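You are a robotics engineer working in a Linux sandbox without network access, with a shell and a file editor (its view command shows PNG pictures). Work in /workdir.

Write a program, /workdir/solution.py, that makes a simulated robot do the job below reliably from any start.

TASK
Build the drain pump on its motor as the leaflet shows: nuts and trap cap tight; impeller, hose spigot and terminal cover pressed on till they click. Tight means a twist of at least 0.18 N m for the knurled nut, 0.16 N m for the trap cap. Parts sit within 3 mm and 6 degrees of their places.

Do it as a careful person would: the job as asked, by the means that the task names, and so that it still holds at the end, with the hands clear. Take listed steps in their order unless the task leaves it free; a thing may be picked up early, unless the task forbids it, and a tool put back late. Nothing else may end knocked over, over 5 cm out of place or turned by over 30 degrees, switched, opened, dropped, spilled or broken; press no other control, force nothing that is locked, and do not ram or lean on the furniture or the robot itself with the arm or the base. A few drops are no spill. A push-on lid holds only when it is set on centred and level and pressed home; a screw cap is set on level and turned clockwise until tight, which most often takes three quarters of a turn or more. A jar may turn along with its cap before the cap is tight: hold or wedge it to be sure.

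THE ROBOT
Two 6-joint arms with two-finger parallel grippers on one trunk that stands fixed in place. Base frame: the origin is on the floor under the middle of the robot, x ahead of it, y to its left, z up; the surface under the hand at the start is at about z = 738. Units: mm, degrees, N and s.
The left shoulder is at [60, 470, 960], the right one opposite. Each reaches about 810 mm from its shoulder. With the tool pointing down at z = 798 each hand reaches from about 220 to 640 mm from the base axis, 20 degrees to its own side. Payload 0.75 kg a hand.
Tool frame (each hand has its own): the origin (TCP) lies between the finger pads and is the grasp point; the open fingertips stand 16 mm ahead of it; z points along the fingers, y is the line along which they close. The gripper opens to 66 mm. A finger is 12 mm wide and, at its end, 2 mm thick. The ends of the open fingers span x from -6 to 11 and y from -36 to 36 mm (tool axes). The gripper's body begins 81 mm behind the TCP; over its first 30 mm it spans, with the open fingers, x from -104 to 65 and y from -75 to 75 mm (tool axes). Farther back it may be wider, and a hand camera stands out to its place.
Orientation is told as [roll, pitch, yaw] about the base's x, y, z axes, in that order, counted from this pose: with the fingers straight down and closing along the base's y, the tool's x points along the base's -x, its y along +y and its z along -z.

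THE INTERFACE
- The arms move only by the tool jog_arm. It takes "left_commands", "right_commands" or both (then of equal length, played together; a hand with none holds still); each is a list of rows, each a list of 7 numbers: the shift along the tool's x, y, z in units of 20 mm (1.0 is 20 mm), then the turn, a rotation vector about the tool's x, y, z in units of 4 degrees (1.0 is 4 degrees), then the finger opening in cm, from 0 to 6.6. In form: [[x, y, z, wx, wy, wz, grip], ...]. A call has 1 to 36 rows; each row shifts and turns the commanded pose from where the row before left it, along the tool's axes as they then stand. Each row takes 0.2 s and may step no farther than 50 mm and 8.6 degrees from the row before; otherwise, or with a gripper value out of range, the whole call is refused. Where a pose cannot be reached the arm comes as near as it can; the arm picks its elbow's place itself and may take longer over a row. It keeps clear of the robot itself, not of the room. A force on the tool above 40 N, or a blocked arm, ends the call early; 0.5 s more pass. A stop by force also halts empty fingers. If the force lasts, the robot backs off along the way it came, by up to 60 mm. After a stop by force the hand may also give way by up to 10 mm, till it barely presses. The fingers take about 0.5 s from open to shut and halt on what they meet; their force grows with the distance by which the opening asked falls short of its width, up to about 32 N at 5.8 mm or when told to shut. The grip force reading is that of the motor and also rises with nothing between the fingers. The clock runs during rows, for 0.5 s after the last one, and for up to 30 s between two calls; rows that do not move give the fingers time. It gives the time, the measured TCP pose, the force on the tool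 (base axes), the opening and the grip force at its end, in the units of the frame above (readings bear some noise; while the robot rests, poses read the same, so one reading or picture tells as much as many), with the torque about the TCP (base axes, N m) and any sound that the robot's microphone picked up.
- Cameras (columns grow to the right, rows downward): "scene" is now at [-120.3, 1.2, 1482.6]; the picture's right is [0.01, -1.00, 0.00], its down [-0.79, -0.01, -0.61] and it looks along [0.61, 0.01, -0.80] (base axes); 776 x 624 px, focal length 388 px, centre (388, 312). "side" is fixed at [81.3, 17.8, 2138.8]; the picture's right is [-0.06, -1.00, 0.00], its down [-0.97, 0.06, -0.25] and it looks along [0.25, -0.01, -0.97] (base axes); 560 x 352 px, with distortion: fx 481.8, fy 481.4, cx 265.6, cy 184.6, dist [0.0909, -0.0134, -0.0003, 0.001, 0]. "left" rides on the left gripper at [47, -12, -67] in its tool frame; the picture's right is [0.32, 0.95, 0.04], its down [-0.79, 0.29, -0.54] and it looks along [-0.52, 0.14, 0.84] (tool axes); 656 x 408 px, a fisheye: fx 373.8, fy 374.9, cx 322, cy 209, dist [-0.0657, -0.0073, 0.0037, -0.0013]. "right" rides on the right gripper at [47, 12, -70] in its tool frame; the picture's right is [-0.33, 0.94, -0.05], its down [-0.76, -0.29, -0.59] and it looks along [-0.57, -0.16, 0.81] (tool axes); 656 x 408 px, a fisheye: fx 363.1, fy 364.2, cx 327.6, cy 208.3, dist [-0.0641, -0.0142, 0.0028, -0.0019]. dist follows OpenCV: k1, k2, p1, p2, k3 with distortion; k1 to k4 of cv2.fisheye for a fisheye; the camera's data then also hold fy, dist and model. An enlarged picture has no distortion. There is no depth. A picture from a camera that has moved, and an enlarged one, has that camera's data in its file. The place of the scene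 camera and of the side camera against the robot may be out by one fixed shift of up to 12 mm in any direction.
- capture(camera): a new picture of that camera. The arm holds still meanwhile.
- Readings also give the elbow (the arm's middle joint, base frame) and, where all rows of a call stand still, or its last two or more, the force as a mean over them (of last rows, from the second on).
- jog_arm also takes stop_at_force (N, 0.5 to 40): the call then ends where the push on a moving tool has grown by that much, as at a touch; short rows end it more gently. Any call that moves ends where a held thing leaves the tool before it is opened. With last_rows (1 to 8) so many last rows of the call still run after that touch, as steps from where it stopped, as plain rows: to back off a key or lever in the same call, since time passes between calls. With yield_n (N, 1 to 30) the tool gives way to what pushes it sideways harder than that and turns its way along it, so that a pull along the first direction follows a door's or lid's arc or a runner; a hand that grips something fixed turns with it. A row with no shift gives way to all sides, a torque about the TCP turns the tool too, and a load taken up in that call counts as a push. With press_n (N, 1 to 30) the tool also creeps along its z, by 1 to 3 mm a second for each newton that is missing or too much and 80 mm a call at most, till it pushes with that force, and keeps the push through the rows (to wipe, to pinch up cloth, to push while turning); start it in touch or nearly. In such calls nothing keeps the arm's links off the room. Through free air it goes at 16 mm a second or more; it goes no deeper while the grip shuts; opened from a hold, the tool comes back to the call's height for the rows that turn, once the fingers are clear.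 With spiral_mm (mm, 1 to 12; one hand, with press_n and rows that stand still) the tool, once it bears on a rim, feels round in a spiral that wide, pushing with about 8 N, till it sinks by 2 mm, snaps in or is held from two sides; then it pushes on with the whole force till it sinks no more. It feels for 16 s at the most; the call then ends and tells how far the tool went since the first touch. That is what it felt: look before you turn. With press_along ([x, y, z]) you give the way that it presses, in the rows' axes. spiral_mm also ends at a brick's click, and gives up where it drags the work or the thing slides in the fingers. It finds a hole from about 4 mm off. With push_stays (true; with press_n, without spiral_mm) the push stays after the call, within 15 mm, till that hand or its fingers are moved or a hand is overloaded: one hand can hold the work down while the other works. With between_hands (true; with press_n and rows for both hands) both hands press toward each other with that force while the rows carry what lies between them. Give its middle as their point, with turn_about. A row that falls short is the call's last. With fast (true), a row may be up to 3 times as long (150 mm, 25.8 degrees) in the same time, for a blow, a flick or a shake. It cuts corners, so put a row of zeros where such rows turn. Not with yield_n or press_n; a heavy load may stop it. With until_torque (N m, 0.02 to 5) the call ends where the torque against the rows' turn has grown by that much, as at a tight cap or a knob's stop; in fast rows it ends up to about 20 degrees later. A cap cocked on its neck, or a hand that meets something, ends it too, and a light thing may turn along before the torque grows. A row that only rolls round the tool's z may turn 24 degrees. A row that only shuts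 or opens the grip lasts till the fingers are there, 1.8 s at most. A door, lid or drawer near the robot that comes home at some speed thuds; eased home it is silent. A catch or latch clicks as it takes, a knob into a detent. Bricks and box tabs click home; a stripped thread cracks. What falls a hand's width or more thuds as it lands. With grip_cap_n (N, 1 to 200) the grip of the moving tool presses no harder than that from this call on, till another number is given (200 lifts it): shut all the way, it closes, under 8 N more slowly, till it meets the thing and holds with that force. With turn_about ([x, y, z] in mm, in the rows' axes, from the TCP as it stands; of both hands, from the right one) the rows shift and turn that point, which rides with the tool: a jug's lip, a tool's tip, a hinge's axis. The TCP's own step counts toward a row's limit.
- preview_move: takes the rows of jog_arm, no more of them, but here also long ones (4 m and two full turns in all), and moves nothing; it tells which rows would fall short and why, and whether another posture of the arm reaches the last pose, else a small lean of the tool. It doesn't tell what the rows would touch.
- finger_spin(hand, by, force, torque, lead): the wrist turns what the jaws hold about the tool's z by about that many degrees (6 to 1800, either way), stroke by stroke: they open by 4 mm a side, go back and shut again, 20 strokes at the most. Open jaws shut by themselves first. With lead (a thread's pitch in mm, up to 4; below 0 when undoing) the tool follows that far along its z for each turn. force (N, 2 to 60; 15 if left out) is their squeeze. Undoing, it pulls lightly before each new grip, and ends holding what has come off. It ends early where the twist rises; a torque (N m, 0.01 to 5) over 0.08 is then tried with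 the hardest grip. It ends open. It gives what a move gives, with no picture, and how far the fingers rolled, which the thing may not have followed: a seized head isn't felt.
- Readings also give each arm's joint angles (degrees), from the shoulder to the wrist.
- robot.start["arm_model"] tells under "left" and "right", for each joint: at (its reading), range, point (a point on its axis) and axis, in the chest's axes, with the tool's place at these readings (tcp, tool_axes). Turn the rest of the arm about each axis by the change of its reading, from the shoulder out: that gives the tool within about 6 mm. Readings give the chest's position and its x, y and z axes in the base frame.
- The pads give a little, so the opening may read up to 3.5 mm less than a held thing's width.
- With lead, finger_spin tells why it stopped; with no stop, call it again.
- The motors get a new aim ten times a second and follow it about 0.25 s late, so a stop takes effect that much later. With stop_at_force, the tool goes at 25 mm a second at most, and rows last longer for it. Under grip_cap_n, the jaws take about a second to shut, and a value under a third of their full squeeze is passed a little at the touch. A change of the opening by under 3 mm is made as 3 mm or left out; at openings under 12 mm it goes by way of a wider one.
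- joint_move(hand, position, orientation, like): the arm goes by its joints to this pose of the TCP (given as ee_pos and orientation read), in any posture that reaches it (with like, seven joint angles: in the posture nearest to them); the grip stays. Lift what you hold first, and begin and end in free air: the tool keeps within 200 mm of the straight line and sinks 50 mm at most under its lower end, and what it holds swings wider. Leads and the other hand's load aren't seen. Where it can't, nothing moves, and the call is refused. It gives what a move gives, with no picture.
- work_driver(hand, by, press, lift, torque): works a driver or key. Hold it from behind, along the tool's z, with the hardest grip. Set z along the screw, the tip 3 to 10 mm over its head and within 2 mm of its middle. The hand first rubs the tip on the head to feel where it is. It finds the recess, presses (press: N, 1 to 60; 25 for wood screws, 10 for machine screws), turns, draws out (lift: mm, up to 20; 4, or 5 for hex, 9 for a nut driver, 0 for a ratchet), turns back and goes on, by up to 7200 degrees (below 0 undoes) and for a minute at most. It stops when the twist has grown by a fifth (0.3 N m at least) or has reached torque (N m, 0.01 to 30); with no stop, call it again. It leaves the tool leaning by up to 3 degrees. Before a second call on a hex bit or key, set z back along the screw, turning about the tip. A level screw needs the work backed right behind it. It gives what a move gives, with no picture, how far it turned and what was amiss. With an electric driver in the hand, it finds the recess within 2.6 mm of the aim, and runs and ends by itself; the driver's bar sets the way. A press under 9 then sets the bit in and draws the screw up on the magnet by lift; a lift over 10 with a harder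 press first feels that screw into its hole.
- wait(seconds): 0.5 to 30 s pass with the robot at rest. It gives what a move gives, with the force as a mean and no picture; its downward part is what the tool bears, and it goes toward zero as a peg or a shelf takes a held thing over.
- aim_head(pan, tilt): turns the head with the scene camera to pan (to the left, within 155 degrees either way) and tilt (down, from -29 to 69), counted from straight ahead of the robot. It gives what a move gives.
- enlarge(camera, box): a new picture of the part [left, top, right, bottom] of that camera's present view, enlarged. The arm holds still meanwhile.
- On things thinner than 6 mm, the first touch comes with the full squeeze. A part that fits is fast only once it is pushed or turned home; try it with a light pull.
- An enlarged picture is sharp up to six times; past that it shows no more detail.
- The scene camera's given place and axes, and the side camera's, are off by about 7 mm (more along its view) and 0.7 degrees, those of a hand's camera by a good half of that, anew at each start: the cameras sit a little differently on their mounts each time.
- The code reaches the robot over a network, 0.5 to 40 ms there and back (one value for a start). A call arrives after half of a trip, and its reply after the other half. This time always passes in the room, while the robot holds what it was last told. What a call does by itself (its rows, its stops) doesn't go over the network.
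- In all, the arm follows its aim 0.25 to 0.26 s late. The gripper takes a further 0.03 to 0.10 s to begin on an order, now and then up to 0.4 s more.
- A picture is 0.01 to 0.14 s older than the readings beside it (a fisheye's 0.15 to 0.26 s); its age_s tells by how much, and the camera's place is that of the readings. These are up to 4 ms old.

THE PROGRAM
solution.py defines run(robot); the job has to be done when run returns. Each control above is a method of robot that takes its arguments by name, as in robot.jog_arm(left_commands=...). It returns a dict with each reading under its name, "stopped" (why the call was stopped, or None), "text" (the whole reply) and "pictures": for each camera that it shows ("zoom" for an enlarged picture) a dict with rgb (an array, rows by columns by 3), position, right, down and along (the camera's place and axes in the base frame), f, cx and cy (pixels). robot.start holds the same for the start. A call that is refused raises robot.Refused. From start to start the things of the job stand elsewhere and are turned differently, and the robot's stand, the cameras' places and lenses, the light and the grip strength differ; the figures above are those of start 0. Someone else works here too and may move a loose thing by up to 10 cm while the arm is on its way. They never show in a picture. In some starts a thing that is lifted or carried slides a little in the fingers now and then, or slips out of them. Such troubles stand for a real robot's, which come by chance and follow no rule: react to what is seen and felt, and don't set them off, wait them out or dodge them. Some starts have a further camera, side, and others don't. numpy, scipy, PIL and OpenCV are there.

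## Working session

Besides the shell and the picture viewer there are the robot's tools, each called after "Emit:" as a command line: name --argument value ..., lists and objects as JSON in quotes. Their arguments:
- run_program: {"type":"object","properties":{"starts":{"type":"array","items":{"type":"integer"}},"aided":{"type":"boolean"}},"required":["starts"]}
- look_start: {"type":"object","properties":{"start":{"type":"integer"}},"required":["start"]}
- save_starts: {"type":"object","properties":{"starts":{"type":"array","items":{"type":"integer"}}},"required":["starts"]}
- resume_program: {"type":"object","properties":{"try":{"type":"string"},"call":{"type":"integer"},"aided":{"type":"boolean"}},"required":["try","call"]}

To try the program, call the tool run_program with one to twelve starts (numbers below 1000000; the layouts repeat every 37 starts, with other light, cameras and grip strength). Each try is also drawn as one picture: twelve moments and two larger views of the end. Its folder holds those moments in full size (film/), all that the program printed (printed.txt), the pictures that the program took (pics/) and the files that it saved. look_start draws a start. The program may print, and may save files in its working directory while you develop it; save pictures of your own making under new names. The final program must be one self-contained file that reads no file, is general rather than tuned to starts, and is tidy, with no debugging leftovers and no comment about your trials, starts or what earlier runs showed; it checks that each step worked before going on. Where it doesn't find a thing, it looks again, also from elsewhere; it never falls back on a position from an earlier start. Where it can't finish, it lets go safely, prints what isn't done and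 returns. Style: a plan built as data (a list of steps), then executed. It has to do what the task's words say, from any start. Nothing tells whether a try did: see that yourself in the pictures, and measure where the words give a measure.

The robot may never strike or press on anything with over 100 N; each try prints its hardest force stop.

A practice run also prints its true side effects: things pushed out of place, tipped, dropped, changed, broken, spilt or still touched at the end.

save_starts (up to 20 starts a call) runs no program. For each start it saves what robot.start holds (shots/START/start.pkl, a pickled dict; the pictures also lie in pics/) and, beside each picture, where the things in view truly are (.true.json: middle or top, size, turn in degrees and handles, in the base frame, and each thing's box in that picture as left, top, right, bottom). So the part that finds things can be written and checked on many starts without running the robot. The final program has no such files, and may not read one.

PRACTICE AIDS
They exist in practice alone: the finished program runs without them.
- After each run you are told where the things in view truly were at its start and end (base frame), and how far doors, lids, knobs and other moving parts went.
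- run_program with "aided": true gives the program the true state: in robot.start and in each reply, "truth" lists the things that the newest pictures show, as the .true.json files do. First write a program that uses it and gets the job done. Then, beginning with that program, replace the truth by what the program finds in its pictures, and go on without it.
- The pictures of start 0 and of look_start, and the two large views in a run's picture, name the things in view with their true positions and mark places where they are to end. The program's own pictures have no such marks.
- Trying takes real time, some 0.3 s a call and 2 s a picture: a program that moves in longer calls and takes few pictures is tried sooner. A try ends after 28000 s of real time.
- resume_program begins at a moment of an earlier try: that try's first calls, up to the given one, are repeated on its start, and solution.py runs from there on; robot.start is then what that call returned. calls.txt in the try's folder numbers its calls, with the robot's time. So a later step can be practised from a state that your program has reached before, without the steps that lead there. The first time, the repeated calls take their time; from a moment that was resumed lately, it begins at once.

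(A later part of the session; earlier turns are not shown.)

View /workdir/runs/067_start15/film.png

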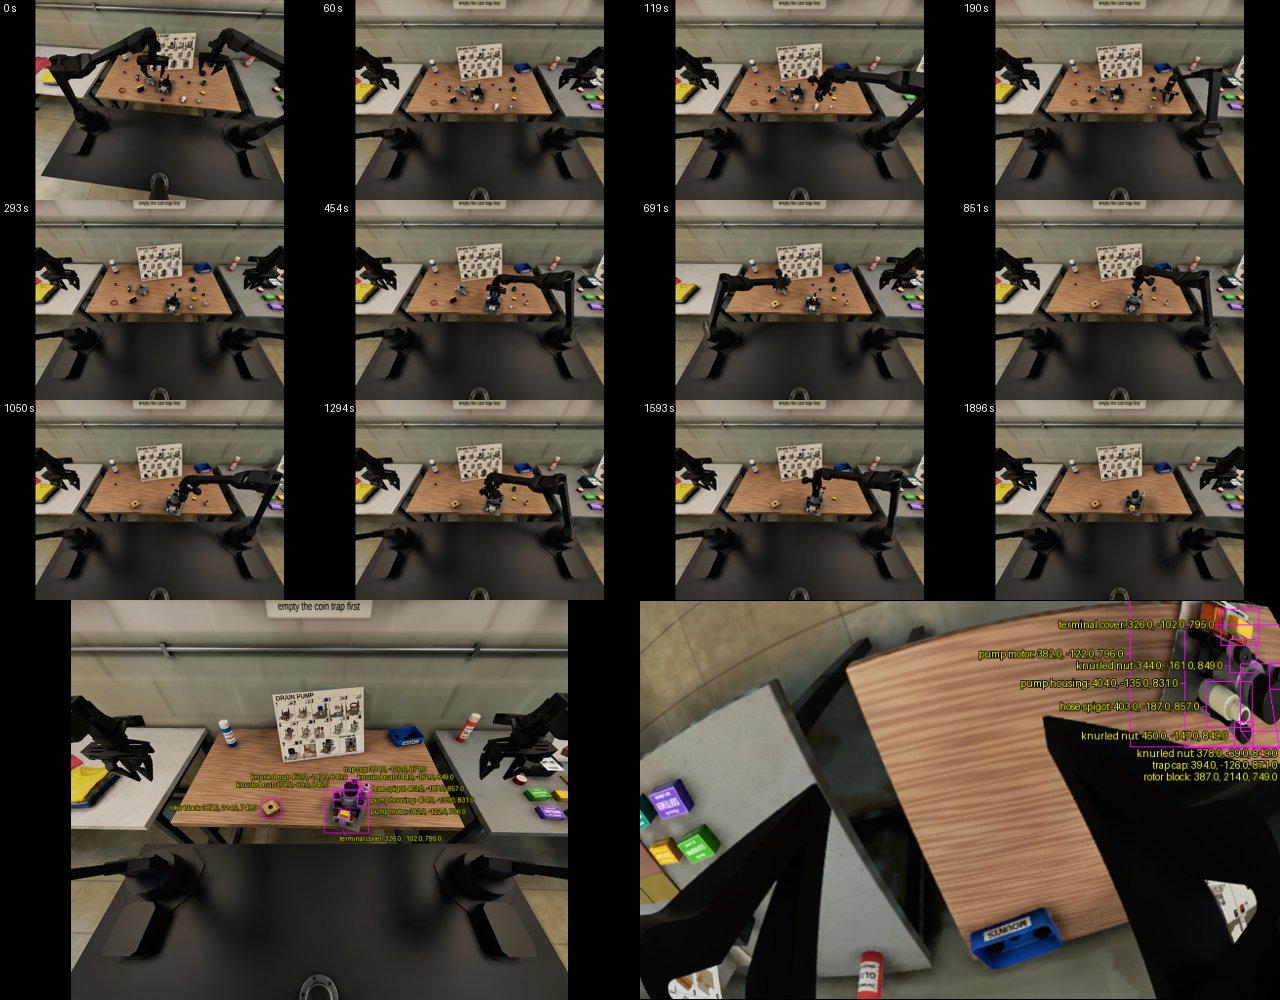

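```bash
cd /workdir && cat src/h_plan.py src/g_world.py
```

```text
# ---------------------------------------------------------------- choosing holds and ways

Hold = namedtuple("Hold", "arm lean yaw grip")
Pull = namedtuple("Pull", "cost hold post stage goal swept in_the_way")
YAWS = range(0, 360, 15)
UPRIGHT_REACH, POST_GRIP = 562, Grip(69, 13.8)
LEANS = (0, 15, 28, 34, 40, 46, 52)
CARRY_LEANS = (*LEANS, 62, 75, 90, 105, 118, 128, 134, 140, 146, 160, 180, -40, -90, -140)


class Planner:
    def __init__(self, bench, arms):
        self.bench, self.arms, self.tried = bench, arms, []

    def grasp(self, hold):
        """The tool's pose in the frame of the part that it holds."""
        grip, side, scale = hold.grip, hold.arm.sign, self.bench.scale
        axes = rot(-X * side * grip.cant * DEG) @ rot(-Y * hold.lean * DEG) @ FINGERS_DOWN
        pinch = pose((0, side * grip.aside * scale, (grip.height - 6) * scale + 6), axes)
        return upright((0, 0, 0), hold.yaw * DEG) @ pinch @ pose(-PINCH - grip.ahead * X)

    def width(self, kind, hold):
        return self.bench.scale * (36 if kind.model is COVER and 45 < hold.yaw % 180 < 135 else hold.grip.width)

    def effort(self, arm, tool, opening, obstacles):
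        """How awkward this pose is for the arm; infinite where it is out of reach or blocked."""
        wrist = tool[:3, 3] - HAND_LENGTH * tool[:3, 2] - arm.shoulder
        span = max(norm(wrist), norm(wrist + 30 * Z))
        if tool[2, 2] > -0.5 or abs(tool[2, 1]) > 0.55 or not 150 < span < 594:
            return math.inf
        q = inverse(tool, arm.shoulder) - arm.zeros()
        if (q < JOINT_LOW + JOINT_MARGIN).any() or (q > JOINT_HIGH - JOINT_MARGIN).any() or q[4] < 15 * DEG or abs(q[3]) > 110 * DEG:
            return math.inf
        room = min(hand_room(apply(inv(tool), obstacles), opening), apply(tool, HAND_CORNERS)[:, 2].min() - self.bench.top)
        if tool[0, 3] < 340:
            # The robot keeps its hands off its own stand by its readings, not by their true place.
            room = min(room, hand_room(apply(inv(forward(q, arm.shoulder)), STAND), Arm.WIDE) - 8)
        if room < 1.5 or apply(tool, 14 * Z)[2] - abs(tool[2, 1]) * opening / 2 < self.bench.top + 1:
            return math.inf
        return 30 / room + max(0, span - 560) / 25 + (q[5] / 2) ** 4 + 3 * (1 + tool[2, 2]) + 6 * abs(tool[2, 1]) + 0.15 / q[4] ** 2

    def holds(self, kind, where, grip, leans, obstacles, yaws=None):
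        """All ways of holding a part at this pose, with their efforts."""
        obstacles = obstacles[np.hypot(*(obstacles - where[:3, 3])[:, :2].T) < 260]
        yaws = yaws or (YAWS[::6] if kind.model is COVER else YAWS)
        options = {}
        arms = [arm for arm in self.arms if norm((where[:3, 3] - arm.shoulder)[:2]) < 790]
        leans = [lean for lean in leans if abs(abs(lean) - tilt(where)) < 60]
        for arm, lean, yaw in itertools.product(arms, leans, yaws):
            hold = Hold(arm, lean, yaw, grip)
            tool = where @ self.grasp(hold)
            effort = self.effort(arm, tool, min(self.width(kind, hold) + 8, Arm.WIDE), obstacles)
            if effort < math.inf:
                # A grip that has been tried before at this place did not get the part away.
                options[hold] = effort + sum((0.4 + 1.3 * tool[:3, 1] @ old[:3, 1]) ** 2 for old in self.tried if norm((tool - old)[:3, 3]) < 20)
        return options

    @staticmethod
    def matches(first, second, period=0):
        """(effort, hold, hold) for the best way of going from each first hold to a second one."""
        def key(hold):
            return hold.arm, hold.lean, hold.yaw % period if period else 0, round(hold.grip.cant / 90)

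        best = {key(hold): hold for hold in sorted(second, key=second.get, reverse=True)}
        return [(effort + second[best[key(hold)]], hold, best[key(hold)]) for hold, effort in first.items() if key(hold) in best]

    def spots(self, thing, obstacles):
        """Free places on the table: the roomiest in each zone of the arms' reach, and many more."""
        grid = self.bench.ground[(np.abs(self.bench.ground - (425, 0)) < (175, 500)).all(1)]
        room = cKDTree(obstacles[:, :2]).query(grid)[0] - max(thing.kind.model.radius, 22) * self.bench.scale
        for other in self.bench.things:
            if other is not thing:
                outline = cv2.convexHull(other.cloud()[:, :2].astype(np.float32))
                near = np.flatnonzero(np.hypot(*(grid - other.middle()[:2]).T) < other.kind.model.radius)
                room[[i for i in near if cv2.pointPolygonTest(outline, tuple(grid[i]), False) > 0]] = 0
        merit = np.minimum(room, 60) - 0.03 * np.hypot(*(grid - thing.middle()[:2]).T)
        far = [np.hypot(*(grid - arm.shoulder[:2]).T) for arm in self.arms]
        found = {}
        for (own, other), (near, reach) in itertools.product((far, far[::-1]), [(560, 560), (560, 650), (560, 700), (650, 650), (470, 2000)]):
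            fits = np.flatnonzero((own < near) & (own > 330) & (other < reach) & (room > 14))
            if len(fits):
                found[fits[merit[fits].argmax()]] = True
        more = []
        for i in np.argsort(np.maximum(*far) - 4 * np.minimum(room, 35)):
            if room[i] > 8 and len(more) < 45 and np.hypot(*(grid[more] - grid[i]).T).min(initial=99) > 40:
                more.append(i)
        return grid[list(found)], grid[more]

    def resting(self, thing, spot, axes):
        where = pose((*spot, 0), axes) @ pose(-Z * thing.kind.model.height / 2)
        return shifted(where, Z * (self.bench.top - thing.cloud(where)[:, 2].min()))

    def carry_holds(self, kind, where, obstacles):
        """All ways of holding a part at this pose to move it over the table."""
        holds = self.holds(kind, where, kind.waist, CARRY_LEANS, obstacles)
        if kind.model is COVER:
            askew = self.holds(kind, where, kind.waist, LEANS, obstacles, [*YAWS[1::6], *YAWS[5::6]])
            holds.update({hold: effort + 4.5 for hold, effort in askew.items()})
        if abs(tilt(where) - 90) < 10 and kind.model.height < 55 and not kind.model.lines:
            for cant in (-90, 90):
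                ends = self.holds(kind, where, kind.waist._replace(height=kind.model.height / 2, width=kind.model.height, cant=cant), (0,), obstacles)
                holds.update({hold: effort + 6 for hold, effort in ends.items()})
        return holds

    def first_hop(self, thing, remaining, keep_out=None):
        """The first of the fewest moves over the table after which the part stands well.
        remaining(pose) is the effort left from such a pose. Gives the hold, and the pose and hold to set it down."""
        kind, obstacles = thing.kind, self.bench.obstacles(thing)
        picks, period = self.carry_holds(kind, thing.pose(), obstacles), kind.period
        best, more = self.spots(thing, obstacles if keep_out is None else np.vstack([obstacles, keep_out]))
        standing = [rot(Z * yaw * DEG) for yaw in range(0, period or 1, 30)]
        lying = [rot(Z * yaw * DEG) @ rot(Y * 90 * DEG) for yaw in (45, 135, 225, 315) if tilt(thing.pose()) > 20]
        stops, efforts = [], []
        for spots, postures in ((best, standing), (more, standing), (best, lying)) if picks else ():
            for spot, axes in itertools.product(spots, postures):
                where = self.resting(thing, spot, axes)
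                stops.append((where, {hold: effort for hold, effort in self.carry_holds(kind, where, obstacles).items() if effort < 8}))
                efforts.append(remaining(where) if tilt(axes) < 20 or keep_out is not None else math.inf)
            for _ in range(3):
                onward = {}
                for (where, holds), rest in zip(stops, efforts):
                    for hold, effort in holds.items():
                        if effort + rest < onward.get(hold, (math.inf,))[0]:
                            onward[hold] = effort + rest, where
                totals = {hold: effort for hold, (effort, _) in onward.items()}
                efforts = [min([rest] + [8 + match[0] for match in self.matches(holds, totals, period)]) for (_, holds), rest in zip(stops, efforts)]
            ways = self.matches(picks, totals, period)
            if ways:
                _, pick, place = min(ways, key=lambda way: way[0])
                return pick, onward[place][1], place
        raise Trouble(f"no way to move the {kind.name}")

    def shortfall(self, where, sites):
        """How far the worst of these sites lies beyond an upright hand's reach, with the motor at this pose."""
        def distance(arm, site):
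            out = (apply(where, np.array([*site, 0]) * self.bench.scale) - arm.shoulder)[:2]
            # The axis keeps well inside, which leaves room to pass parts between the hands.
            # The wrist cannot turn its camera straight outward, so the hand leans out over a cover on the far side.
            return norm(out) + 62 * (site == AXIS or site == TERMINALS and unit(out) @ where[:2, 1] < -0.91)

        return max(min(distance(arm, site) for arm in self.arms) for site in set(sites)) - UPRIGHT_REACH

    def pull(self, sites):
        """The best way to draw the motor by a post toward a shoulder until these sites are within reach."""
        bench, motor, pulls = self.bench, self.bench.motor, []
        loose = [thing for thing in bench.things if thing.loose]
        fixed = bench.obstacles(*[thing for thing in loose if thing.kind.waist])
        plate = np.array(list(itertools.product(np.linspace(-75, 75, 11), np.linspace(-105, 80, 13), [0]))) * bench.scale
        for arm, stud in itertools.product(self.arms, STUDS):
            post, poses = pose(np.array([*stud, 0]) * bench.scale), [motor.pose()]
            foot = (poses[0] @ post)[:3, 3]
            way = unit((arm.shoulder - foot) * (1, 1, 0))
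            while len(poses) < 34 and self.shortfall(poses[-1], sites) > -8:
                balance = apply(poses[-1], -20 * Y)
                poses.append(shifted(turned(poses[-1], np.cross((poses[-1] @ post)[:3, 3] - balance, way) * 8e-4, balance), 10 * way))
            holds = self.holds(motor.kind, poses[0] @ post, POST_GRIP, LEANS, fixed[np.hypot(*(fixed - foot)[:, :2].T) > 8.5])
            efforts, stages = {}, {}
            for hold in (hold for hold in holds if hold.arm is arm and (foot - poses[0][:3, 3]) @ way > -47):
                # The post creeps out of fingers that close across the pull, so these draw it a short way only.
                tool = poses[0] @ post @ self.grasp(hold)
                across = abs(np.cross(way, tool[:3, 1])[2])
                count = sum(norm(rotvec(inv(poses[0]) @ where)) < 28 * DEG for where in poses[:16 if across < 0.55 else 7])
                stages[hold] = [shifted(tool, 10 * i * way) for i in range(count)]
                swung = motor.cloud(poses[count - 1])[np.hypot(*(MOTOR.cloud[:, :2] - stud).T) > 8.5]
                efforts[hold] = holds[hold] + 15 * across ** 2 + self.effort(arm, stages[hold][-1], 22, np.vstack([swung, bench.obstacles(*bench.things)]))
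            if min(efforts.values(), default=math.inf) < math.inf:
                hold, swept = min(efforts, key=efforts.get), np.vstack([apply(where, plate) for where in poses[::-2]])
                room = {thing: cKDTree(swept[:, :2]).query(thing.cloud()[:, :2])[0] for thing in loose}
                hands = [inv(tool) for tool in stages[hold][::-2]]
                ahead = [thing for thing in loose if (thing.middle() - motor.middle()) @ way > 0]
                in_the_way = [thing for thing in ahead if thing.kind.waist
                              and min(room[thing].min() - 18, *(hand_room(apply(hand, thing.cloud()), 40) - 10 for hand in hands)) < 0]
                rubbing = sum(np.mean(room[thing] < 12) ** 0.5 for thing in ahead if not thing.kind.waist)
                overhang = cKDTree(bench.ground).query(apply(poses[-1], plate)[:, :2])[0].max()
                cost = (10 * len(poses) + 4 * efforts[hold] + 1.5 * norm(rotvec(inv(poses[0]) @ poses[-1])) / DEG + 0.12 * max(0, overhang - 30) ** 2
                        + sum(20 + 1.2 * thing.kind.model.radius for thing in in_the_way) + 1500 * rubbing)
                pulls.append(Pull(cost, hold, post, poses[len(stages[hold]) - 1], poses[-1], swept, in_the_way))
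        if not pulls:
            raise Trouble("the motor is out of reach")
        return min(pulls, key=lambda pull: pull.cost)

    def way(self, arm, target, load=None):
        """Joint readings up, across at a clear height and down to the target."""
        start, obstacles = arm.pose(), self.bench.obstacles(load)
        tree = cKDTree(obstacles)
        carried = apply(inv(start), load.cloud()[::3]) if load else np.array([PINCH])
        for height in self.bench.top + np.arange(70, 400, 30):
            up, over = arm.raised(start, height), arm.raised(target, height)
            rise, first, fall = arm.line(start, up), arm.line(over, over)[0], arm.line(over, target, 25.0)
            count = int(max(norm((over - up)[:3, 3]) / 36, np.abs(first - rise[-1]).max() / (7 * DEG))) + 1
            across = [rise[-1] + (first - rise[-1]) * i / count for i in range(count + 1)]
            if all(hand_room(apply(inv(tool), obstacles), arm.WIDE) > 24 and tree.query(apply(tool, carried), distance_upper_bound=26)[0].min() > 26
                   and apply(tool, carried)[:, 2].min() > self.bench.top + 35 for tool in map(arm.pose, across)):
                break
        return rise + across + fall


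# ---------------------------------------------------------------- the things on the bench

# Points on the robot's own stand: its front edge, and the turret under each shoulder.
STAND = np.array([(181, y, z) for y in range(-650, 651, 10) for z in (780, 805, 835)]
                 + [(60, y, z) + 76 * toward(angle * DEG) for y in (-470, 470) for z in (850, 880, 910) for angle in range(-90, 91, 9)])


class Thing:
    """A part that rides on the table, on a hand or on the motor. `step` is the one that fitted it,
    `origin` holds the poses of tool and part when it was last taken from the table."""
    step = origin = None

    def __init__(self, kind, bench):
        self.kind, self.bench, self.parent, self.anchor = kind, bench, None, None

    @property
    def keys(self):
        return [self] + self.parent.keys

    @property
    def model(self):
        if self.kind.model is SEAL and isinstance(self.parent, Arm):
            return squeezed_seal(round(self.kind.pinch.width - 0.3 - self.parent.width / self.bench.scale) / 2)
        return self.kind.model

    @property
    def loose(self):
        return self.parent is self.bench and self is not self.bench.motor

    def put(self, parent, where, shifts, turns):
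        """Notes a new pose, unsure by so many mm and degrees in the parent's axes."""
        self.parent, self.anchor = parent, inv(parent.pose()) @ where
        self.bench.belief.reset(self, 0, np.zeros(6))
        self.loosen(shifts, turns)

    def loosen(self, shifts, turns):
        self.bench.belief.loosen(self, np.r_[np.broadcast_to(shifts, 3), np.broadcast_to(turns, 3) * DEG])

    def pose(self):
        step = self.bench.belief[self]
        return self.parent.pose() @ pose(self.anchor[:3, 3] + step[:3], rot(step[3:]) @ self.anchor[:3, :3])

    def middle(self):
        return apply(self.pose(), Z * self.kind.model.height * self.bench.scale / 2)

    def cloud(self, where=None):
        return apply(self.pose() if where is None else where, self.kind.model.cloud * self.bench.scale)


class Bench:
    """The table and all that is known to stand on it."""
    keys = ["bench"]

    def __init__(self, belief):
        self.motor = Thing(KINDS["motor"], self)
        self.belief, self.things, self.fallen = belief, [self.motor], []
        self.clutter, self.ground = np.zeros((0, 3)), np.zeros((0, 2))
        belief.reset("bench", [1.0, 738.0], [0.05, 7.0])

    @property
    def scale(self):
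        return self.belief["bench"][0]

    @property
    def top(self):
        return self.belief["bench"][1]

    @property
    def doubt(self):
        """How unsure the size of a thing in a picture is, as a share."""
        return self.belief.deviation("bench")[0] + 0.01

    def pose(self):
        return pose(Z * self.top)

    def missing(self, kind):
        return (len(STUDS) if kind.model is NUT else 1) - sum(thing.kind is kind for thing in self.things)

    def nominal(self, where):
        return pose(where[:3, 3] / self.scale, where[:3, :3])

    def rest(self, thing, where, shift, turn):
        thing.put(self, where, (shift, shift, 0.15), (0.1, 0.1, turn))

    def obstacles(self, *but):
        """Points on everything that a hand has to keep clear of."""
        return np.vstack([STAND, self.clutter] + [thing.cloud() for thing in self.things if thing not in but])

    def sighted(self, eye, thing):
        """A function that gives the thing's pose before this eye, and the keys of all that it depends on."""
        return lambda: self.nominal(inv(eye.camera()) @ thing.pose()), list(dict.fromkeys(eye.keys + thing.keys + self.keys))

    def match(self, eye, view, thing, search=True):
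        """Fits a thing's model to a picture, near where it is thought to be."""
        (predict, keys), camera, model = self.sighted(eye, thing), inv(eye.camera()), thing.model
        sight = unit(apply(camera, thing.middle()))
        others = [(other.kind.model, self.nominal(camera @ other.pose())) for other in self.things if other is not thing
                  and norm(np.cross(sight, apply(camera, other.middle()))) < model.radius + other.kind.model.radius + 35]
        self.shown = others, predict()  # dev
        if model is GASKET: dump(view, thing, predict(), 1.3 * self.belief.spread(predict, keys), others, search)  # dev
        if model is GASKET and view.f > 4 * norm(predict()[:3, 3]):
            # The ring is never quite round, so it is matched at a third of a millimetre to the pixel.
            view = view.only_red(3 * norm(predict()[:3, 3]))
        fit = (view.find if search else view.refine)(model, predict(), 1.3 * self.belief.spread(predict, keys), others)
        return view.refine(model, fit.pose, spread_about(pose(Z * model.height / 2), 2.0, 1.5), others, widths=(2.0, 1.1))

    def see(self, eye, view, thing, least=0.33, search=True):
        """Learns from a picture of a thing; False if it is not there."""
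        fit, model = self.match(eye, view, thing, search), thing.kind.model
        seen = fit.support > least and fit.count > 25 and self.belief.update(
            *self.sighted(eye, thing), fit, max(model.radius, model.height / 3), 0.8 if model in RUBBER else 0.16)
        show(view, thing, fit, self.shown[0], seen, self.shown[1])  # dev
        return seen

    def see_among(self, eye, view, thing, guesses):
        """Sees a thing near whichever of these poses suits the picture best."""
        def support(where):
            thing.put(thing.parent, where, 3, 6)
            return self.match(eye, view, thing).support

        thing.put(thing.parent, max(guesses, key=support), 3, 6)
        return self.see(eye, view, thing)
```

```bash
cd /workdir && ls runs/067_start15/ runs/067_start15/film; ls runs/067_start15/pics | wc -l; ls runs/067_start15/pics | grep scene | head -40; head -3 runs/067_start15/calls.txt; cat pic.sh mont.py
```

```text
runs/067_start15/:
calls.txt
film
film.png
pics
printed.txt
solution.py

runs/067_start15/film:
00_0s.png
01_60s.png
02_119s.png
03_190s.png
04_293s.png
05_454s.png
06_691s.png
07_851s.png
08_1050s.png
09_1294s.png
10_1593s.png
11_1896s.png
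420
000_scene.json
000_scene.png
006_scene.json
006_scene.png
1376_scene.json
1376_scene.png
181_scene.json
181_scene.png
206_scene.json
206_scene.png
1 2.1 s joint_move
2 3.8 s joint_move
3 4.9 s aim_head
#!/bin/bash
# pic.sh run call -> the picture file of that call
k=$(awk -v n=$2 '$1+0<=n && ($4=="enlarge"||$4=="capture")' runs/$1/calls.txt | wc -l)
ls runs/$1/pics/*.png | grep -v /000_ | sort -t/ -k4 -n | sed -n ${k}p
import sys,cv2,numpy as np,glob
def mont(ims,cols,w,out='tmp/g.png',labels=None):
    L=[]
    for i,im in enumerate(ims):
        if isinstance(im,str):
            lab=im.split('/')[-1]; im=cv2.imread(im)
        else: lab=labels[i] if labels else str(i)
        im=cv2.resize(im,(w,int(round(im.shape[0]*w/im.shape[1]))),interpolation=cv2.INTER_AREA if w<im.shape[1] else cv2.INTER_CUBIC)
        cv2.putText(im,lab,(2,12),0,0.45,(0,0,0),3);cv2.putText(im,lab,(2,12),0,0.45,(0,255,255),1)
        L.append(im)
    h=max(i.shape[0] for i in L)
    L=[np.pad(i,((0,h-i.shape[0]),(0,0),(0,0))) for i in L]
    while len(L)%cols: L.append(np.zeros_like(L[0]))
    cv2.imwrite(out,np.vstack([np.hstack(L[i:i+cols]) for i in range(0,len(L),cols)]))
if __name__=='__main__':
    mont(sys.argv[3:],int(sys.argv[1]),int(sys.argv[2]))
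```

```bash
cd /workdir && cat src/c_parts.py src/g_xfind.py
```

```text
# ---------------------------------------------------------------- the pump, at its nominal size

STUDS = [tuple(60 * toward(angle * DEG)[:2]) for angle in (90, -35, 215)]
AXIS, OUTLET, TERMINALS = (0, 0), tuple(62 * toward(28 * DEG)[:2]), (0, -72.2)


def turned_part(*outline):
    return Model([(0, 0, outline)])


@functools.lru_cache(maxsize=None)
def squeezed_seal(dent, inner=7.3, outer=16.2, height=15):
    """The shaft seal when it is pressed in from both sides along y, so that it bulges along x."""
    def radius(round_radius, angle):
        return round_radius + dent * (0.45 * math.cos(angle) ** 2 - math.sin(angle) ** 2)

    angles = np.linspace(0, 2 * math.pi, 25)
    rims = [[radius(r, a) * toward(a) + z * Z for a in angles] for r in (inner, outer) for z in (0.4, height - 0.4)]
    return Model(blockers=[(radius(inner, a) + 0.5, radius(outer, a) - 0.7, -outer / 8, outer / 8, 0.4, height - 0.4, a) for a in angles[1:]],
                 lines=[pair for rim in rims for pair in zip(rim, rim[1:])])


MOTOR = Model(
    [(0, 0, [(24, 6), (24, 46.6), (37, 46.6), (37, 54), (23.9, 54), (23.9, 56.8), (17.4, 56.8), (17, 45), (11, 45), (11, 12)])]
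    + [(x, y, [(6.9, 6), (6.9, 90.3), (3, 90.3), (3, 114), (2.2, 115), (0, 115)]) for x, y in STUDS],
    [(-75, 75, -105, 80, 5.5, 6, 0), (-24.2, 24.2, -90, -56, 42, 45.7, 0), (-14.2, 14.2, -79.3, -65, 45.7, 51.4, 0),
     (-44, 44, -90.4, -88.6, 6, 44.2, 0), (-44, 44, -45.3, -43.5, 6, 44.2, 0),
     (4, 10, -72.5, -71.9, 51.4, 60.8, 0), (-10, -4, -72.5, -71.9, 51.4, 60.8, 0)]
    + [(30, 68.5, -8.5, 8.5, 47, 53.7, heading(stud)) for stud in STUDS],
    [(-40, 40, -88, -46, 7, 42, 0), (-31, 31, -44, 12, 14, 35, 0), (-28, 28, -95, -90, 14, 35, 0)])
HOUSING = Model(
    [(0, 0, [(29.5, 0), (37, 0), (37, 46), (35, 48), (28, 48), (28, 64), (24, 64), (24, 75), (23, 76), (20.4, 76),
             (18.9, 74.5), (18.9, 42.4), (11.6, 42.4), (11.6, 40), (29.5, 40), (29.5, 0)]),
     (*OUTLET, [(0, 16), (16.6, 16), (16.6, 38), (13, 38), (13, 52.5), (12, 53.6), (10.6, 53.6), (9.4, 52.4), (9.4, 34), (0, 34)])]
    + [(x, y, [(3.7, 36), (10.6, 36), (10.6, 48), (3.7, 48), (3.7, 36)]) for x, y in STUDS],
    [(33, 54, -4.9, 4.9, 36.4, 47.6, heading(stud)) for stud in STUDS],
    [(33, 50, -8, 8, 18, 36, heading(OUTLET))])
ROTOR = turned_part((0, 0), (8, 0), (9.9, 2), (9.9, 32.3), (9.2, 33), (6.5, 33), (6.5, 53.9), (5.3, 55.1), (3, 55.1),
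                    (3, 63.3), (2.2, 64.2), (0, 64.2))
SEAL = turned_part((6.9, 0), (15.4, 0), (16.4, 1), (16.4, 14), (15.4, 15), (8.15, 15), (6.9, 13.75), (6.9, 0))
IMPELLER = Model([(0, 0, [(0, 0), (8, 0), (8, 20.5), (6.5, 22), (0, 22)])],
                 [(7, 22, -1.45, 1.45, 0.1, 11.8, yaw * DEG) for yaw in (45, 135, 225, 315)])
GASKET = turned_part((25, 0), (28.2, 0), (28.95, 0.8), (28.95, 7.4), (28.35, 8), (25.75, 8), (25, 7.2), (25, 0))
RUBBER = (GASKET, SEAL)
NUT = turned_part((3.25, 0), (7, 0), (7, 5.2), (12.4, 5.2), (12.4, 14.95), (11.35, 16), (3.25, 16), (3.25, 0))
VALVE = turned_part((0, 0), (8, 0), (8.95, 1), (8.95, 20), (8.95, 22.5), (6, 26), (0, 26))
SPIGOT = turned_part((14.5, 0), (16.5, 0), (16.5, 29), (14.4, 31), (11.1, 31), (11.1, 51), (10, 52), (7.8, 52), (7.8, 27),
                     (13.4, 27), (13.4, 1.2), (14.5, 0))
STRAINER = turned_part((0, 0), (16.5, 0), (18.55, 1.6), (18.55, 39.4), (17.95, 40), (15.45, 40), (15.45, 3), (0, 3))
CAP = turned_part((0, 26), (24.5, 26), (24.5, 0), (27.95, 0), (27.95, 27.9), (26.95, 29), (0, 29))
COVER = Model([], [(-17.9, 17.9, -10.9, 10.9, 0.1, 17, 0), (-17.7, 17.7, -10.7, 10.7, 12, 19.8, 0), (-14.7, 14.7, -7.7, 7.7, 0.1, 3, 0)],
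              lines=[((x, y, 0), (x, y, 17)) for x in (-15, 15) for y in (-10.9, 10.9)])
BLOCK = Model([(0, 0, [(11, 20.02), (11, -0.02)])], [(-30, 30, -30, 30, 0, 20, 0)])

WOOD, BLACK, PALE, BLUE, GREEN, RED, YELLOW, UNSEEN = range(8)
# A grip is across the part's axis, which crosses the pads `ahead` of the tool's z. Rubber is held by a `dent`
# of so many mm. A cant of 90 degrees takes the part by its ends. A ring is taken by its wall, `aside` of its axis.
Grip = namedtuple("Grip", "height width ahead dent cant aside", defaults=(3.0, 0, 0, 0))
# paint: a colour, then (colour, normal, offset) for what lies beyond a plane;
# postures: (tilt, spin) in degrees in which it can lie, the usual one first;
# period: the turn in degrees after which it fits again, 0 for any turn;
# pinch: the grip to fit the part with; waist: the grip to carry it with; squeeze in N
Kind = namedtuple("Kind", "name model paint postures period pinch waist squeeze", defaults=(None, None, 200))
UP, SIDE, OVER = (0, 0), (90, 0), (180, 0)
KINDS = {kind.name: kind for kind in [
    Kind("motor", MOTOR, [BLACK, (RED, -Y, 46), (PALE, -Z, -6.1)], [UP], 360),
    Kind("housing", HOUSING, [PALE], [UP], 360, Grip(75.3, 48), Grip(75.3, 48), 30),
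    Kind("magnet rotor", ROTOR, [BLACK, (PALE, Z, 33.1)], [UP, SIDE], 0, Grip(50, 13), Grip(28, 20), 15),
    Kind("shaft seal", SEAL, [BLUE], [UP, SIDE], 0, Grip(13, 33, 3, 3.8), Grip(11, 33, 3, 3.8), 10),
    Kind("impeller", IMPELLER, [PALE], [UP, SIDE, (135, 0)], 90, Grip(19.5, 16), Grip(20, 16), 30),
    Kind("gasket ring", GASKET, [RED], [UP], 0, Grip(7, 4, 3, 1.8, 14, 27), Grip(7, 4, 3, 1.8, 0, 27)),
    Kind("knurled nut", NUT, [BLACK], [UP, SIDE, OVER], 0, Grip(12.5, 25, 0), Grip(12.5, 25), 30),
    Kind("check valve", VALVE, [RED, (BLACK, Z, 20)], [UP, SIDE, OVER], 0, Grip(22, 18), Grip(16, 18), 12),
    Kind("hose spigot", SPIGOT, [PALE], [SIDE, UP, OVER], 0, Grip(40, 22), Grip(21, 33), 30),
    Kind("coin strainer", STRAINER, [GREEN], [UP, SIDE, OVER], 0, Grip(36, 37), Grip(28, 37), 12),
    Kind("trap cap", CAP, [BLACK], [UP, SIDE, OVER], 0, Grip(16, 56, 0), Grip(16, 56), 25),
    Kind("terminal cover", COVER, [YELLOW], [UP, SIDE, (90, 90), OVER], 180, Grip(14, 22), Grip(12, 22), 25),
    Kind("rotor block", BLOCK, [WOOD], [UP, SIDE], 90),
]}


# ---------------------------------------------------------------- the hand, in the tool's frame

# rail, hand camera, body with the spare camera mount, wrist: (x0, x1, half width, z0, z1)
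HAND_BOXES = [(-30, 24, 77, -110, -79), (20, 64, 26, -92, -67), (-118, 24, 29, -150, -98), (-42, 42, 42, -240, -150)]
HAND_CORNERS = np.array([(x, y, z1) for x0, x1, half, _, z1 in HAND_BOXES for x in (x0, x1) for y in (-half, half)])
PINCH = 10.0 * Z


def finger_edges(width):
    """The edges of both fingers that stand out in a hand camera's picture, in the tool's frame."""
    edges = [((-1.27, -0.07, 16), (-15.71, 3.96, -24)), ((8.61, 3.52, 14), (14.25, 15.76, -14)), ((8.21, -0.07, 16), (-1.27, -0.07, 16))]
    return Model(lines=[[(x, side * (width / 2 + y), z) for x, y, z in edge] for edge in edges for side in (-1, 1)])


def hand_room(points, opening):
    """How near a hand comes to any of these points of its tool frame; negative where it meets them."""
    x, y, z = points[:, 0], np.abs(points[:, 1]), points[:, 2]
    back = np.clip(16 - z, 0, 75)
    solids = [(x - 8.5 - 0.25 * back, -1.5 - 0.4 * back - x, y - opening / 2 - np.minimum(2.5 + 0.44 * back, 30), z - 16, -81 - z)]
    solids += [(x0 - x, x - x1, y - half, z0 - z, z - z1) for x0, x1, half, z0, z1 in HAND_BOXES]
    room = 200.0
    for gaps in solids:
        gaps = np.array(gaps)
        room = (np.linalg.norm(np.maximum(gaps, 0), axis=0) + np.minimum(gaps.max(0), 0)).min(initial=room)
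    return room


# ---------------------------------------------------------------- finding things

class Head:
    """The scene camera."""
    keys = ["head"]

    def __init__(self, robot, belief):
        self.robot, self.belief, self.told = robot, belief, None
        belief.reset("head", 0, np.r_[8, 8, 11, [0.7 * DEG] * 3])

    def camera(self):
        return self.told @ twist(self.belief["head"])

    def look(self):
        """One picture of the whole table, put together from enlarged ones."""
        self.robot.aim_head(pan=0, tilt=53)
        self.robot.wait(seconds=0.5)
        picture = self.robot.capture(camera="scene")["pictures"]["scene"]
        whole = View(picture)
        self.told, (width, height) = whole.told, whole.size // 3 + 3
        bottom = int(min(whole.project(apply(inv(whole.told), (170, 0, 738)))[1], whole.size[1]))
        boxes = [[int(left), int(top), int(left + width), int(top + height)] for left in np.linspace(0, whole.size[0] - width, 3)
                 for top in (max(bottom - 1.5 * height, 0), bottom - height)]
        return stitched(picture, boxes[0][1], bottom, [self.robot.enlarge(camera="scene", box=box)["pictures"]["zoom"] for box in boxes])


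def stitched(picture, top, bottom, tiles):
    """Those rows of the picture at three times its size, with the tiles laid over it."""
    result = dict(picture, f=3 * picture["f"], cx=3 * picture["cx"], cy=3 * (picture["cy"] - top),
                  rgb=cv2.resize(picture["rgb"][top:bottom], None, fx=3, fy=3))
    for tile in tiles:
        k = result["f"] / tile["f"]
        move = [[k, 0, result["cx"] - 0.5 - k * (tile["cx"] - 0.5)], [0, k, result["cy"] - 0.5 - k * (tile["cy"] - 0.5)]]
        cv2.warpAffine(tile["rgb"], np.array(move), result["rgb"].shape[1::-1], result["rgb"], borderMode=cv2.BORDER_TRANSPARENT)
    return View(result)


class Chart:
    """A picture's colours laid out on the table's plane, a cell to a millimetre."""
    CORNER, SIZE, FARTHEST = np.array([150, -780]), (780, 1560), 860

    def __init__(self, bench, view, camera):
        self.bench, self.view, self.camera, self.eye = bench, view, camera, camera[:3, 3]
        cells = np.dstack([*np.indices(self.SIZE, np.float32) + self.CORNER[:, None, None], np.full(self.SIZE, bench.top)]).astype(np.float32)
        seen = cv2.transform(cells, inv(camera)[:3])
        pixels = view.project(seen).astype(np.float32)
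        clear = (cv2.remap(view.free, pixels, None, cv2.INTER_NEAREST) > 0) & (seen[..., 2] < 2.2 * (self.eye[2] - bench.top))
        clear &= cells[..., 0] + (self.eye[0] - cells[..., 0]) * (835 - bench.top) / (self.eye[2] - bench.top) > 178
        r, g, b = np.log(cv2.GaussianBlur(cv2.remap(view.rgb, pixels, None, cv2.INTER_LINEAR).astype(np.float32), (0, 0), 0.8) + 8).transpose(2, 0, 1)
        redness, warmth, light = r - g, (r + g) / 2 - b, np.maximum(r, g)
        middle = clear & (warmth > 0.15) & (np.abs(cells[..., 0] - 470) < 230) & (np.abs(cells[..., 1]) < 600)
        middle[0, 0] = True
        red, warm = np.median(redness[middle]), np.median(warmth[middle])
        plain = (middle & (np.abs(redness - red) < 0.12) & (np.abs(warmth - warm) < 0.2)).astype(np.float32)
        self.light = light - (cv2.blur(light * plain, (201, 201)) + 0.01 * np.median(light[middle])) / (cv2.blur(plain, (201, 201)) + 0.01)
        self.colours = np.select(
            [~clear, (b - r > 0.5) & (b - g > 0.22), (redness < -0.27) & (g - b > 0.12), redness > max(0.5, red + 0.27),
             (self.light < -0.75) & (warmth < 0.75 * warm) | (self.light < -1.3), warmth < 0.55 * warm, (warmth > warm + 0.45) & (self.light > -0.6)],
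            [UNSEEN, BLUE, GREEN, RED, BLACK, PALE, YELLOW], WOOD).astype(np.uint8)
        self.wood = self.colours == WOOD
        wide = cv2.morphologyEx(np.uint8(self.colours == BLACK), cv2.MORPH_OPEN, np.ones((1, 161)))
        self.colours[wide > 0] = UNSEEN
        _, patches = cv2.connectedComponents(cv2.morphologyEx(np.uint8(self.wood), cv2.MORPH_OPEN, np.ones((41, 41))))
        boards = np.uint8(np.isin(patches, np.unique(patches[middle])) & (patches > 0))
        self.table = cv2.fillConvexPoly(boards, cv2.convexHull(cv2.findNonZero(boards)), 1) if boards.any() else boards

    def cell(self, points):
        """The cells in front of which these points appear."""
        rays = points - self.eye
        return np.round(self.eye[:2] + rays[..., :2] * (self.bench.top - self.eye[2]) / rays[..., 2:] - self.CORNER).astype(np.int32)

    def cover(self, thing):
        outline = cv2.convexHull(self.cell(thing.cloud())[:, ::-1].copy())
        hidden = cv2.dilate(cv2.fillConvexPoly(0 * self.colours, outline, 1), np.ones((5, 5)))
        if thing is self.bench.motor and self.bench.fallen:
            # What has fallen may lie on the base plate, so that counts as a part of the table.
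            cells = np.argwhere(hidden)
            eye, points = (apply(inv(thing.pose()), p) / self.bench.scale for p in (self.eye, np.c_[cells + self.CORNER, np.full(len(cells), self.bench.top)]))
            heights = eye[2] + np.hstack([MOTOR.first_hit(eye, some) for some in np.array_split(points, 12)]) * (points[:, 2] - eye[2])
            plate, hidden[tuple(cells.T)] = hidden > 0, heights > 6.2
            hidden = cv2.dilate(hidden, np.ones((7, 7)))
            self.wood |= plate & (hidden == 0) & (self.colours == PALE)
            self.colours[self.wood] = WOOD
        self.colours[(hidden > 0) & ~self.wood] = UNSEEN

    def shows(self, points):
        """The share of these points that are in open view."""
        cells = np.clip(self.cell(points), 0, np.subtract(self.SIZE, 1))
        return np.mean(self.colours[tuple(cells.T)] != UNSEEN)

    def taken(self, points):
        """Whether something that is not known to be there lies on the table under these points."""
        for thing in self.bench.things:
            self.cover(thing)
        outline = cv2.convexHull(np.int32(points[:, 1::-1] - self.CORNER[::-1]))
        strange = cv2.morphologyEx(np.uint8(~self.wood & (self.colours != UNSEEN)), cv2.MORPH_OPEN, np.ones((11, 11))) & self.table
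        log("  taken", cv2.countNonZero(strange & cv2.dilate(cv2.fillConvexPoly(0 * strange, outline, 1), np.ones((15, 15)))), self.shows(points))  # dev
        return cv2.countNonZero(strange & cv2.dilate(cv2.fillConvexPoly(0 * strange, outline, 1), np.ones((15, 15)))) > 300

    def blobs(self, kind, count):
        """The cells that look most like the middle of such a thing, with wood all round it."""
        size = min(int(1.3 * kind.model.radius + 0.35 * kind.model.height), 130)
        if kind.paint == [WOOD]:
            slope = np.hypot(cv2.Sobel(self.light, -1, 1, 0), cv2.Sobel(self.light, -1, 0, 1))
            inner = np.clip(slope - np.percentile(slope[self.wood], 97), 0, 0.3) * 10 * cv2.erode(np.uint8(self.wood), np.ones((15, 15)))
        else:
            inner = np.isin(self.colours, kind.paint[:1] + [colour for colour, *_ in kind.paint[1:]])
            widest = min(int(1.5 * size) + 20 | 1, 115)
            if kind.model is MOTOR:
                inner, widest = np.where(self.colours == PALE, 0.3, inner), 261
            inner = inner * cv2.morphologyEx(np.uint8(~self.wood), cv2.MORPH_TOPHAT, np.ones((widest, widest)))
        inner = inner * self.table
        inner[self.FARTHEST - self.CORNER[0]:] = 0
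        mass = cv2.blur(cv2.blur(np.float32(inner), (size, size)), (size, size))
        _, _, boxes, middles = cv2.connectedComponentsWithStats(cv2.dilate(np.uint8(inner > 0), np.ones((5, 5))))
        cells = [*np.argwhere((mass > 0.04) & (mass >= cv2.dilate(mass, np.ones((size // 2 | 1,) * 2)))),
                 *middles[(boxes[:, 2:4].max(1) > 0.6 * size) & (boxes[:, 2:4].max(1) < 2.6 * size), ::-1].astype(int)]
        merit, found = mass * cv2.blur(np.float32(self.wood | (self.colours == UNSEEN)), (2 * size + 50,) * 2) ** 2, []
        for cell in sorted(cells, key=lambda cell: -merit[tuple(cell)]):
            if merit[tuple(cell)] > 0.012 and all(norm(cell - other) > size / 3 for other in found):
                found.append(cell)
        return found[:count]

    def placed(self, kind, cell, axes):
        """The pose with these axes in which the thing rests on the table and appears at that cell."""
        middle = axes[:, 2] * kind.model.height * self.bench.scale / 2
        height = middle[2] - (kind.model.cloud @ axes[2]).min(initial=0) * self.bench.scale
        ray = np.r_[cell + self.CORNER, self.bench.top] - self.eye
        return pose(self.eye + ray * (1 + height / ray[2]) - middle, axes)

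    def match(self, kind, cell, axes, riders):
        """Slides the thing's painted outline round a cell. Gives the best likeness and the pose there."""
        size = math.hypot(kind.model.radius, kind.model.height / 2)
        step = int(size / 42) + 1
        half, play = int((1.25 * size + 9) / step), int((12 + 0.35 * size) / step)
        grid = (np.indices((2 * half + 1,) * 2).reshape(2, -1).T - half) * step + cell + self.CORNER
        where = self.placed(kind, cell, axes)
        nearest, paint = np.full(len(grid), np.inf), np.full(len(grid), WOOD)
        for part, offset in [(kind, np.eye(4))] + riders:
            eye, points = (apply(inv(where @ offset), p) / self.bench.scale for p in (self.eye, np.c_[grid, 0 * paint + self.bench.top]))
            share = part.model.first_hit(eye, points)
            hit = np.flatnonzero(share < nearest)
            nearest[hit], paint[hit] = share[hit], part.paint[0]
            for colour, normal, beyond in part.paint[1:]:
                paint[hit[(eye + share[hit, None] * (points[hit] - eye)) @ normal > beyond]] = colour
        paint = paint.reshape(2 * half + 1, -1)
        rim = np.abs(cv2.distanceTransform(np.uint8(paint == WOOD), cv2.DIST_L2, 3) - 3.5) < 2.1
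        rows, columns = (np.clip(at + step * np.arange(-half - play, half + play + 1), 0, most - 1) for at, most in zip(cell, self.SIZE))
        patch = self.colours[np.ix_(rows, columns)]
        layers = [(np.select([patch == WOOD, patch == UNSEEN], [0, -0.1], -0.8), rim / rim.sum())]
        layers += [(np.select([patch == WOOD, patch == UNSEEN, patch == colour], [0, 0.55, 1], 0.45), (paint == colour) / (paint != WOOD).sum())
                   for colour in np.unique(paint)[1:]]
        _, best, _, at = cv2.minMaxLoc(sum(cv2.matchTemplate(np.float32(seen), np.float32(shape), cv2.TM_CCORR) for seen, shape in layers))
        return best, self.placed(kind, cell + step * (np.array(at[::-1]) - play), axes)

    def sighting(self, kind, cell, riders=()):
        """The likeness and the pose of such a thing near that cell, by its colours and then by its edges."""
        guesses = []
        for rank, (tip, spin) in enumerate(kind.postures):
            full = 360 if tip % 180 else kind.period or 1
            turns = [rot(Z * yaw * DEG) @ rot(Y * tip * DEG) @ rot(Z * spin * DEG) for yaw in range(0, full, 15)]
            if kind.paint == [WOOD]:
                guesses += [(0.6, self.placed(kind, cell, axes), rank, 11) for axes in turns[:12]]
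            else:
                guesses += [(*guess, rank, 2.5) for guess in sorted((self.match(kind, cell, axes, list(riders)) for axes in turns), key=lambda guess: -guess[0])[:3]]
        least, results = max(0.5, max(guess[0] for guess in guesses) - 0.12), [(-math.inf, 0.0, None)]
        for likeness, where, rank, shift in guesses:
            if likeness > least:
                spread = spread_about(pose(Z * kind.model.height / 2, where[:3, :3].T), (shift, shift, 0), (0, 0, 6))
                start = self.bench.nominal(inv(self.camera) @ where)
                fit = self.view.find(kind.model, start, np.c_[spread, np.r_[inv(start)[:3, 3] * self.bench.doubt, 0, 0, 0]])
                found = self.camera @ fit.pose
                where = self.placed(kind, self.cell(apply(found, Z * kind.model.height / 2)), found[:3, :3])
                results.append((likeness + (fit.support - 0.3) * (fit.count / 150) ** 0.4 - (0.02 if kind in self.bench.fallen else 0.15) * bool(rank), likeness + fit.support, where))
        return max(results, key=lambda result: result[0])[1:]

    def clutter(self):
        """Points on the fronts of the large things that stand on the table and are no part of the job."""
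        wood = cv2.morphologyEx(np.uint8(self.wood), cv2.MORPH_OPEN, np.ones((25, 25)))
        table = cv2.erode(self.table, np.ones((81, 81)), borderValue=0)
        bulk = cv2.morphologyEx(np.uint8(~self.wood & (self.colours != UNSEEN)), cv2.MORPH_CLOSE, np.ones((9, 9)))
        bulk = cv2.morphologyEx(bulk, cv2.MORPH_OPEN, np.ones((25, 25))) & (cv2.blur(np.float32(self.colours == BLACK), (61, 61)) < 0.35)
        points = [np.zeros((0, 3))]
        for cell in np.argwhere((bulk & table)[::12, ::12]) * 12:
            foot = cell + self.CORNER
            way, far = unit(foot - self.eye[:2]), norm(foot - self.eye[:2])
            ray = tuple(np.clip(cell + np.outer(np.arange(-30, 620, 10), way), 0, np.subtract(self.SIZE, 1)).astype(int).T)
            if foot[0] > 480 and abs(foot[1]) < 660 and not bulk[ray][:3].all():
                length = 10 * np.argmax(np.r_[(wood & table)[ray][3:], 1])
                points.append([(*foot, z) for z in self.bench.top + np.arange(0, (self.eye[2] - self.bench.top) * length / (far + length) + 9, 18)])
        return np.vstack(points)

    def ground(self):
        """A grid of places that lie well inside the table's edges."""
        cells = np.argwhere(cv2.erode(self.table, np.ones((61, 61)), borderValue=0)[::12, ::12]) * 12.0
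        # The floor in front of the table may have its colour, but is darker.
        light, columns = cv2.blur(self.light, (9, 9)), np.arange(230, 1330, 8)
        steps = (np.clip(light[12:] - light[:-12], 0, 0.35) - 0.15) * (self.colours[12:] == WOOD)
        for slope in np.linspace(-0.2, 0.2, 81):
            rows = np.clip(np.arange(20, 260, 2)[:, None] + slope * (columns - 780), 0, None).astype(int)
            for row in 26 + 2 * np.flatnonzero(steps[rows, columns].sum(1) > 7):
                cells = cells[cells[:, 0] > row + slope * (cells[:, 1] - 780) + 36]
        return cells + self.CORNER


def take_stock(bench, eye, view, ruled_out=()):
    """Checks the known things against a picture, forgets those that are gone and looks for all that are missing."""
    chart, motor = Chart(bench, view, eye.camera()), bench.motor
    if motor.parent:
        motor.loosen((2, 2, 0), (0, 0, 1))
    if not motor.parent or chart.shows(motor.cloud()) > 0.75 and not bench.see(eye, view, motor, 0.4):
        riders = [(thing.kind, inv(motor.pose()) @ thing.pose()) for thing in bench.things if thing.parent is motor]
        score, where = max([(0, None)] + [chart.sighting(motor.kind, cell, riders) for cell in chart.blobs(motor.kind, 4)], key=lambda found: found[0])
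        if score > 1.1:
            bench.rest(motor, where, 30, 5)
        if score <= 1.1 or not bench.see(eye, view, motor):
            raise Trouble("the motor is not in sight")
        chart = Chart(bench, view, eye.camera())
    for thing in sorted(bench.things, key=lambda thing: (thing.loose, -thing.kind.model.radius)):
        if thing.loose and chart.shows(thing.cloud()) > 0.75 and not bench.see(eye, view, thing, 0.4):
            bench.things.remove(thing)
        else:
            chart.cover(thing)
    for least in (1.4, 1.12):
        sightings = [(*chart.sighting(kind, cell), kind) for kind in KINDS.values() if bench.missing(kind)
                     for cell in chart.blobs(kind, (2 if least > 1.3 else 7) + 2 * bench.missing(kind))]
        for score, where, kind in sorted(sightings, key=lambda found: -found[0]):
            if score > least and bench.missing(kind) and chart.shows(apply(where, kind.model.cloud)) > (0.3 if score > 1.45 else 0.7) \
                    and not any(other is kind and norm(place - where[:3, 3]) < 30 for other, place in ruled_out):
                thing = Thing(kind, bench)
                bench.things.append(thing)
                bench.rest(thing, where, 25, 6)
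                if kind in bench.fallen and cKDTree(motor.cloud()).query(thing.cloud())[0].min() < 25:
                    thing.loosen((0, 0, 4), (5, 5, 0))
                bench.see(eye, view, thing, search=False)
                chart.cover(thing)
                log("found", kind.name, score, thing.middle(), tilt(where))  # dev
    return chart
```

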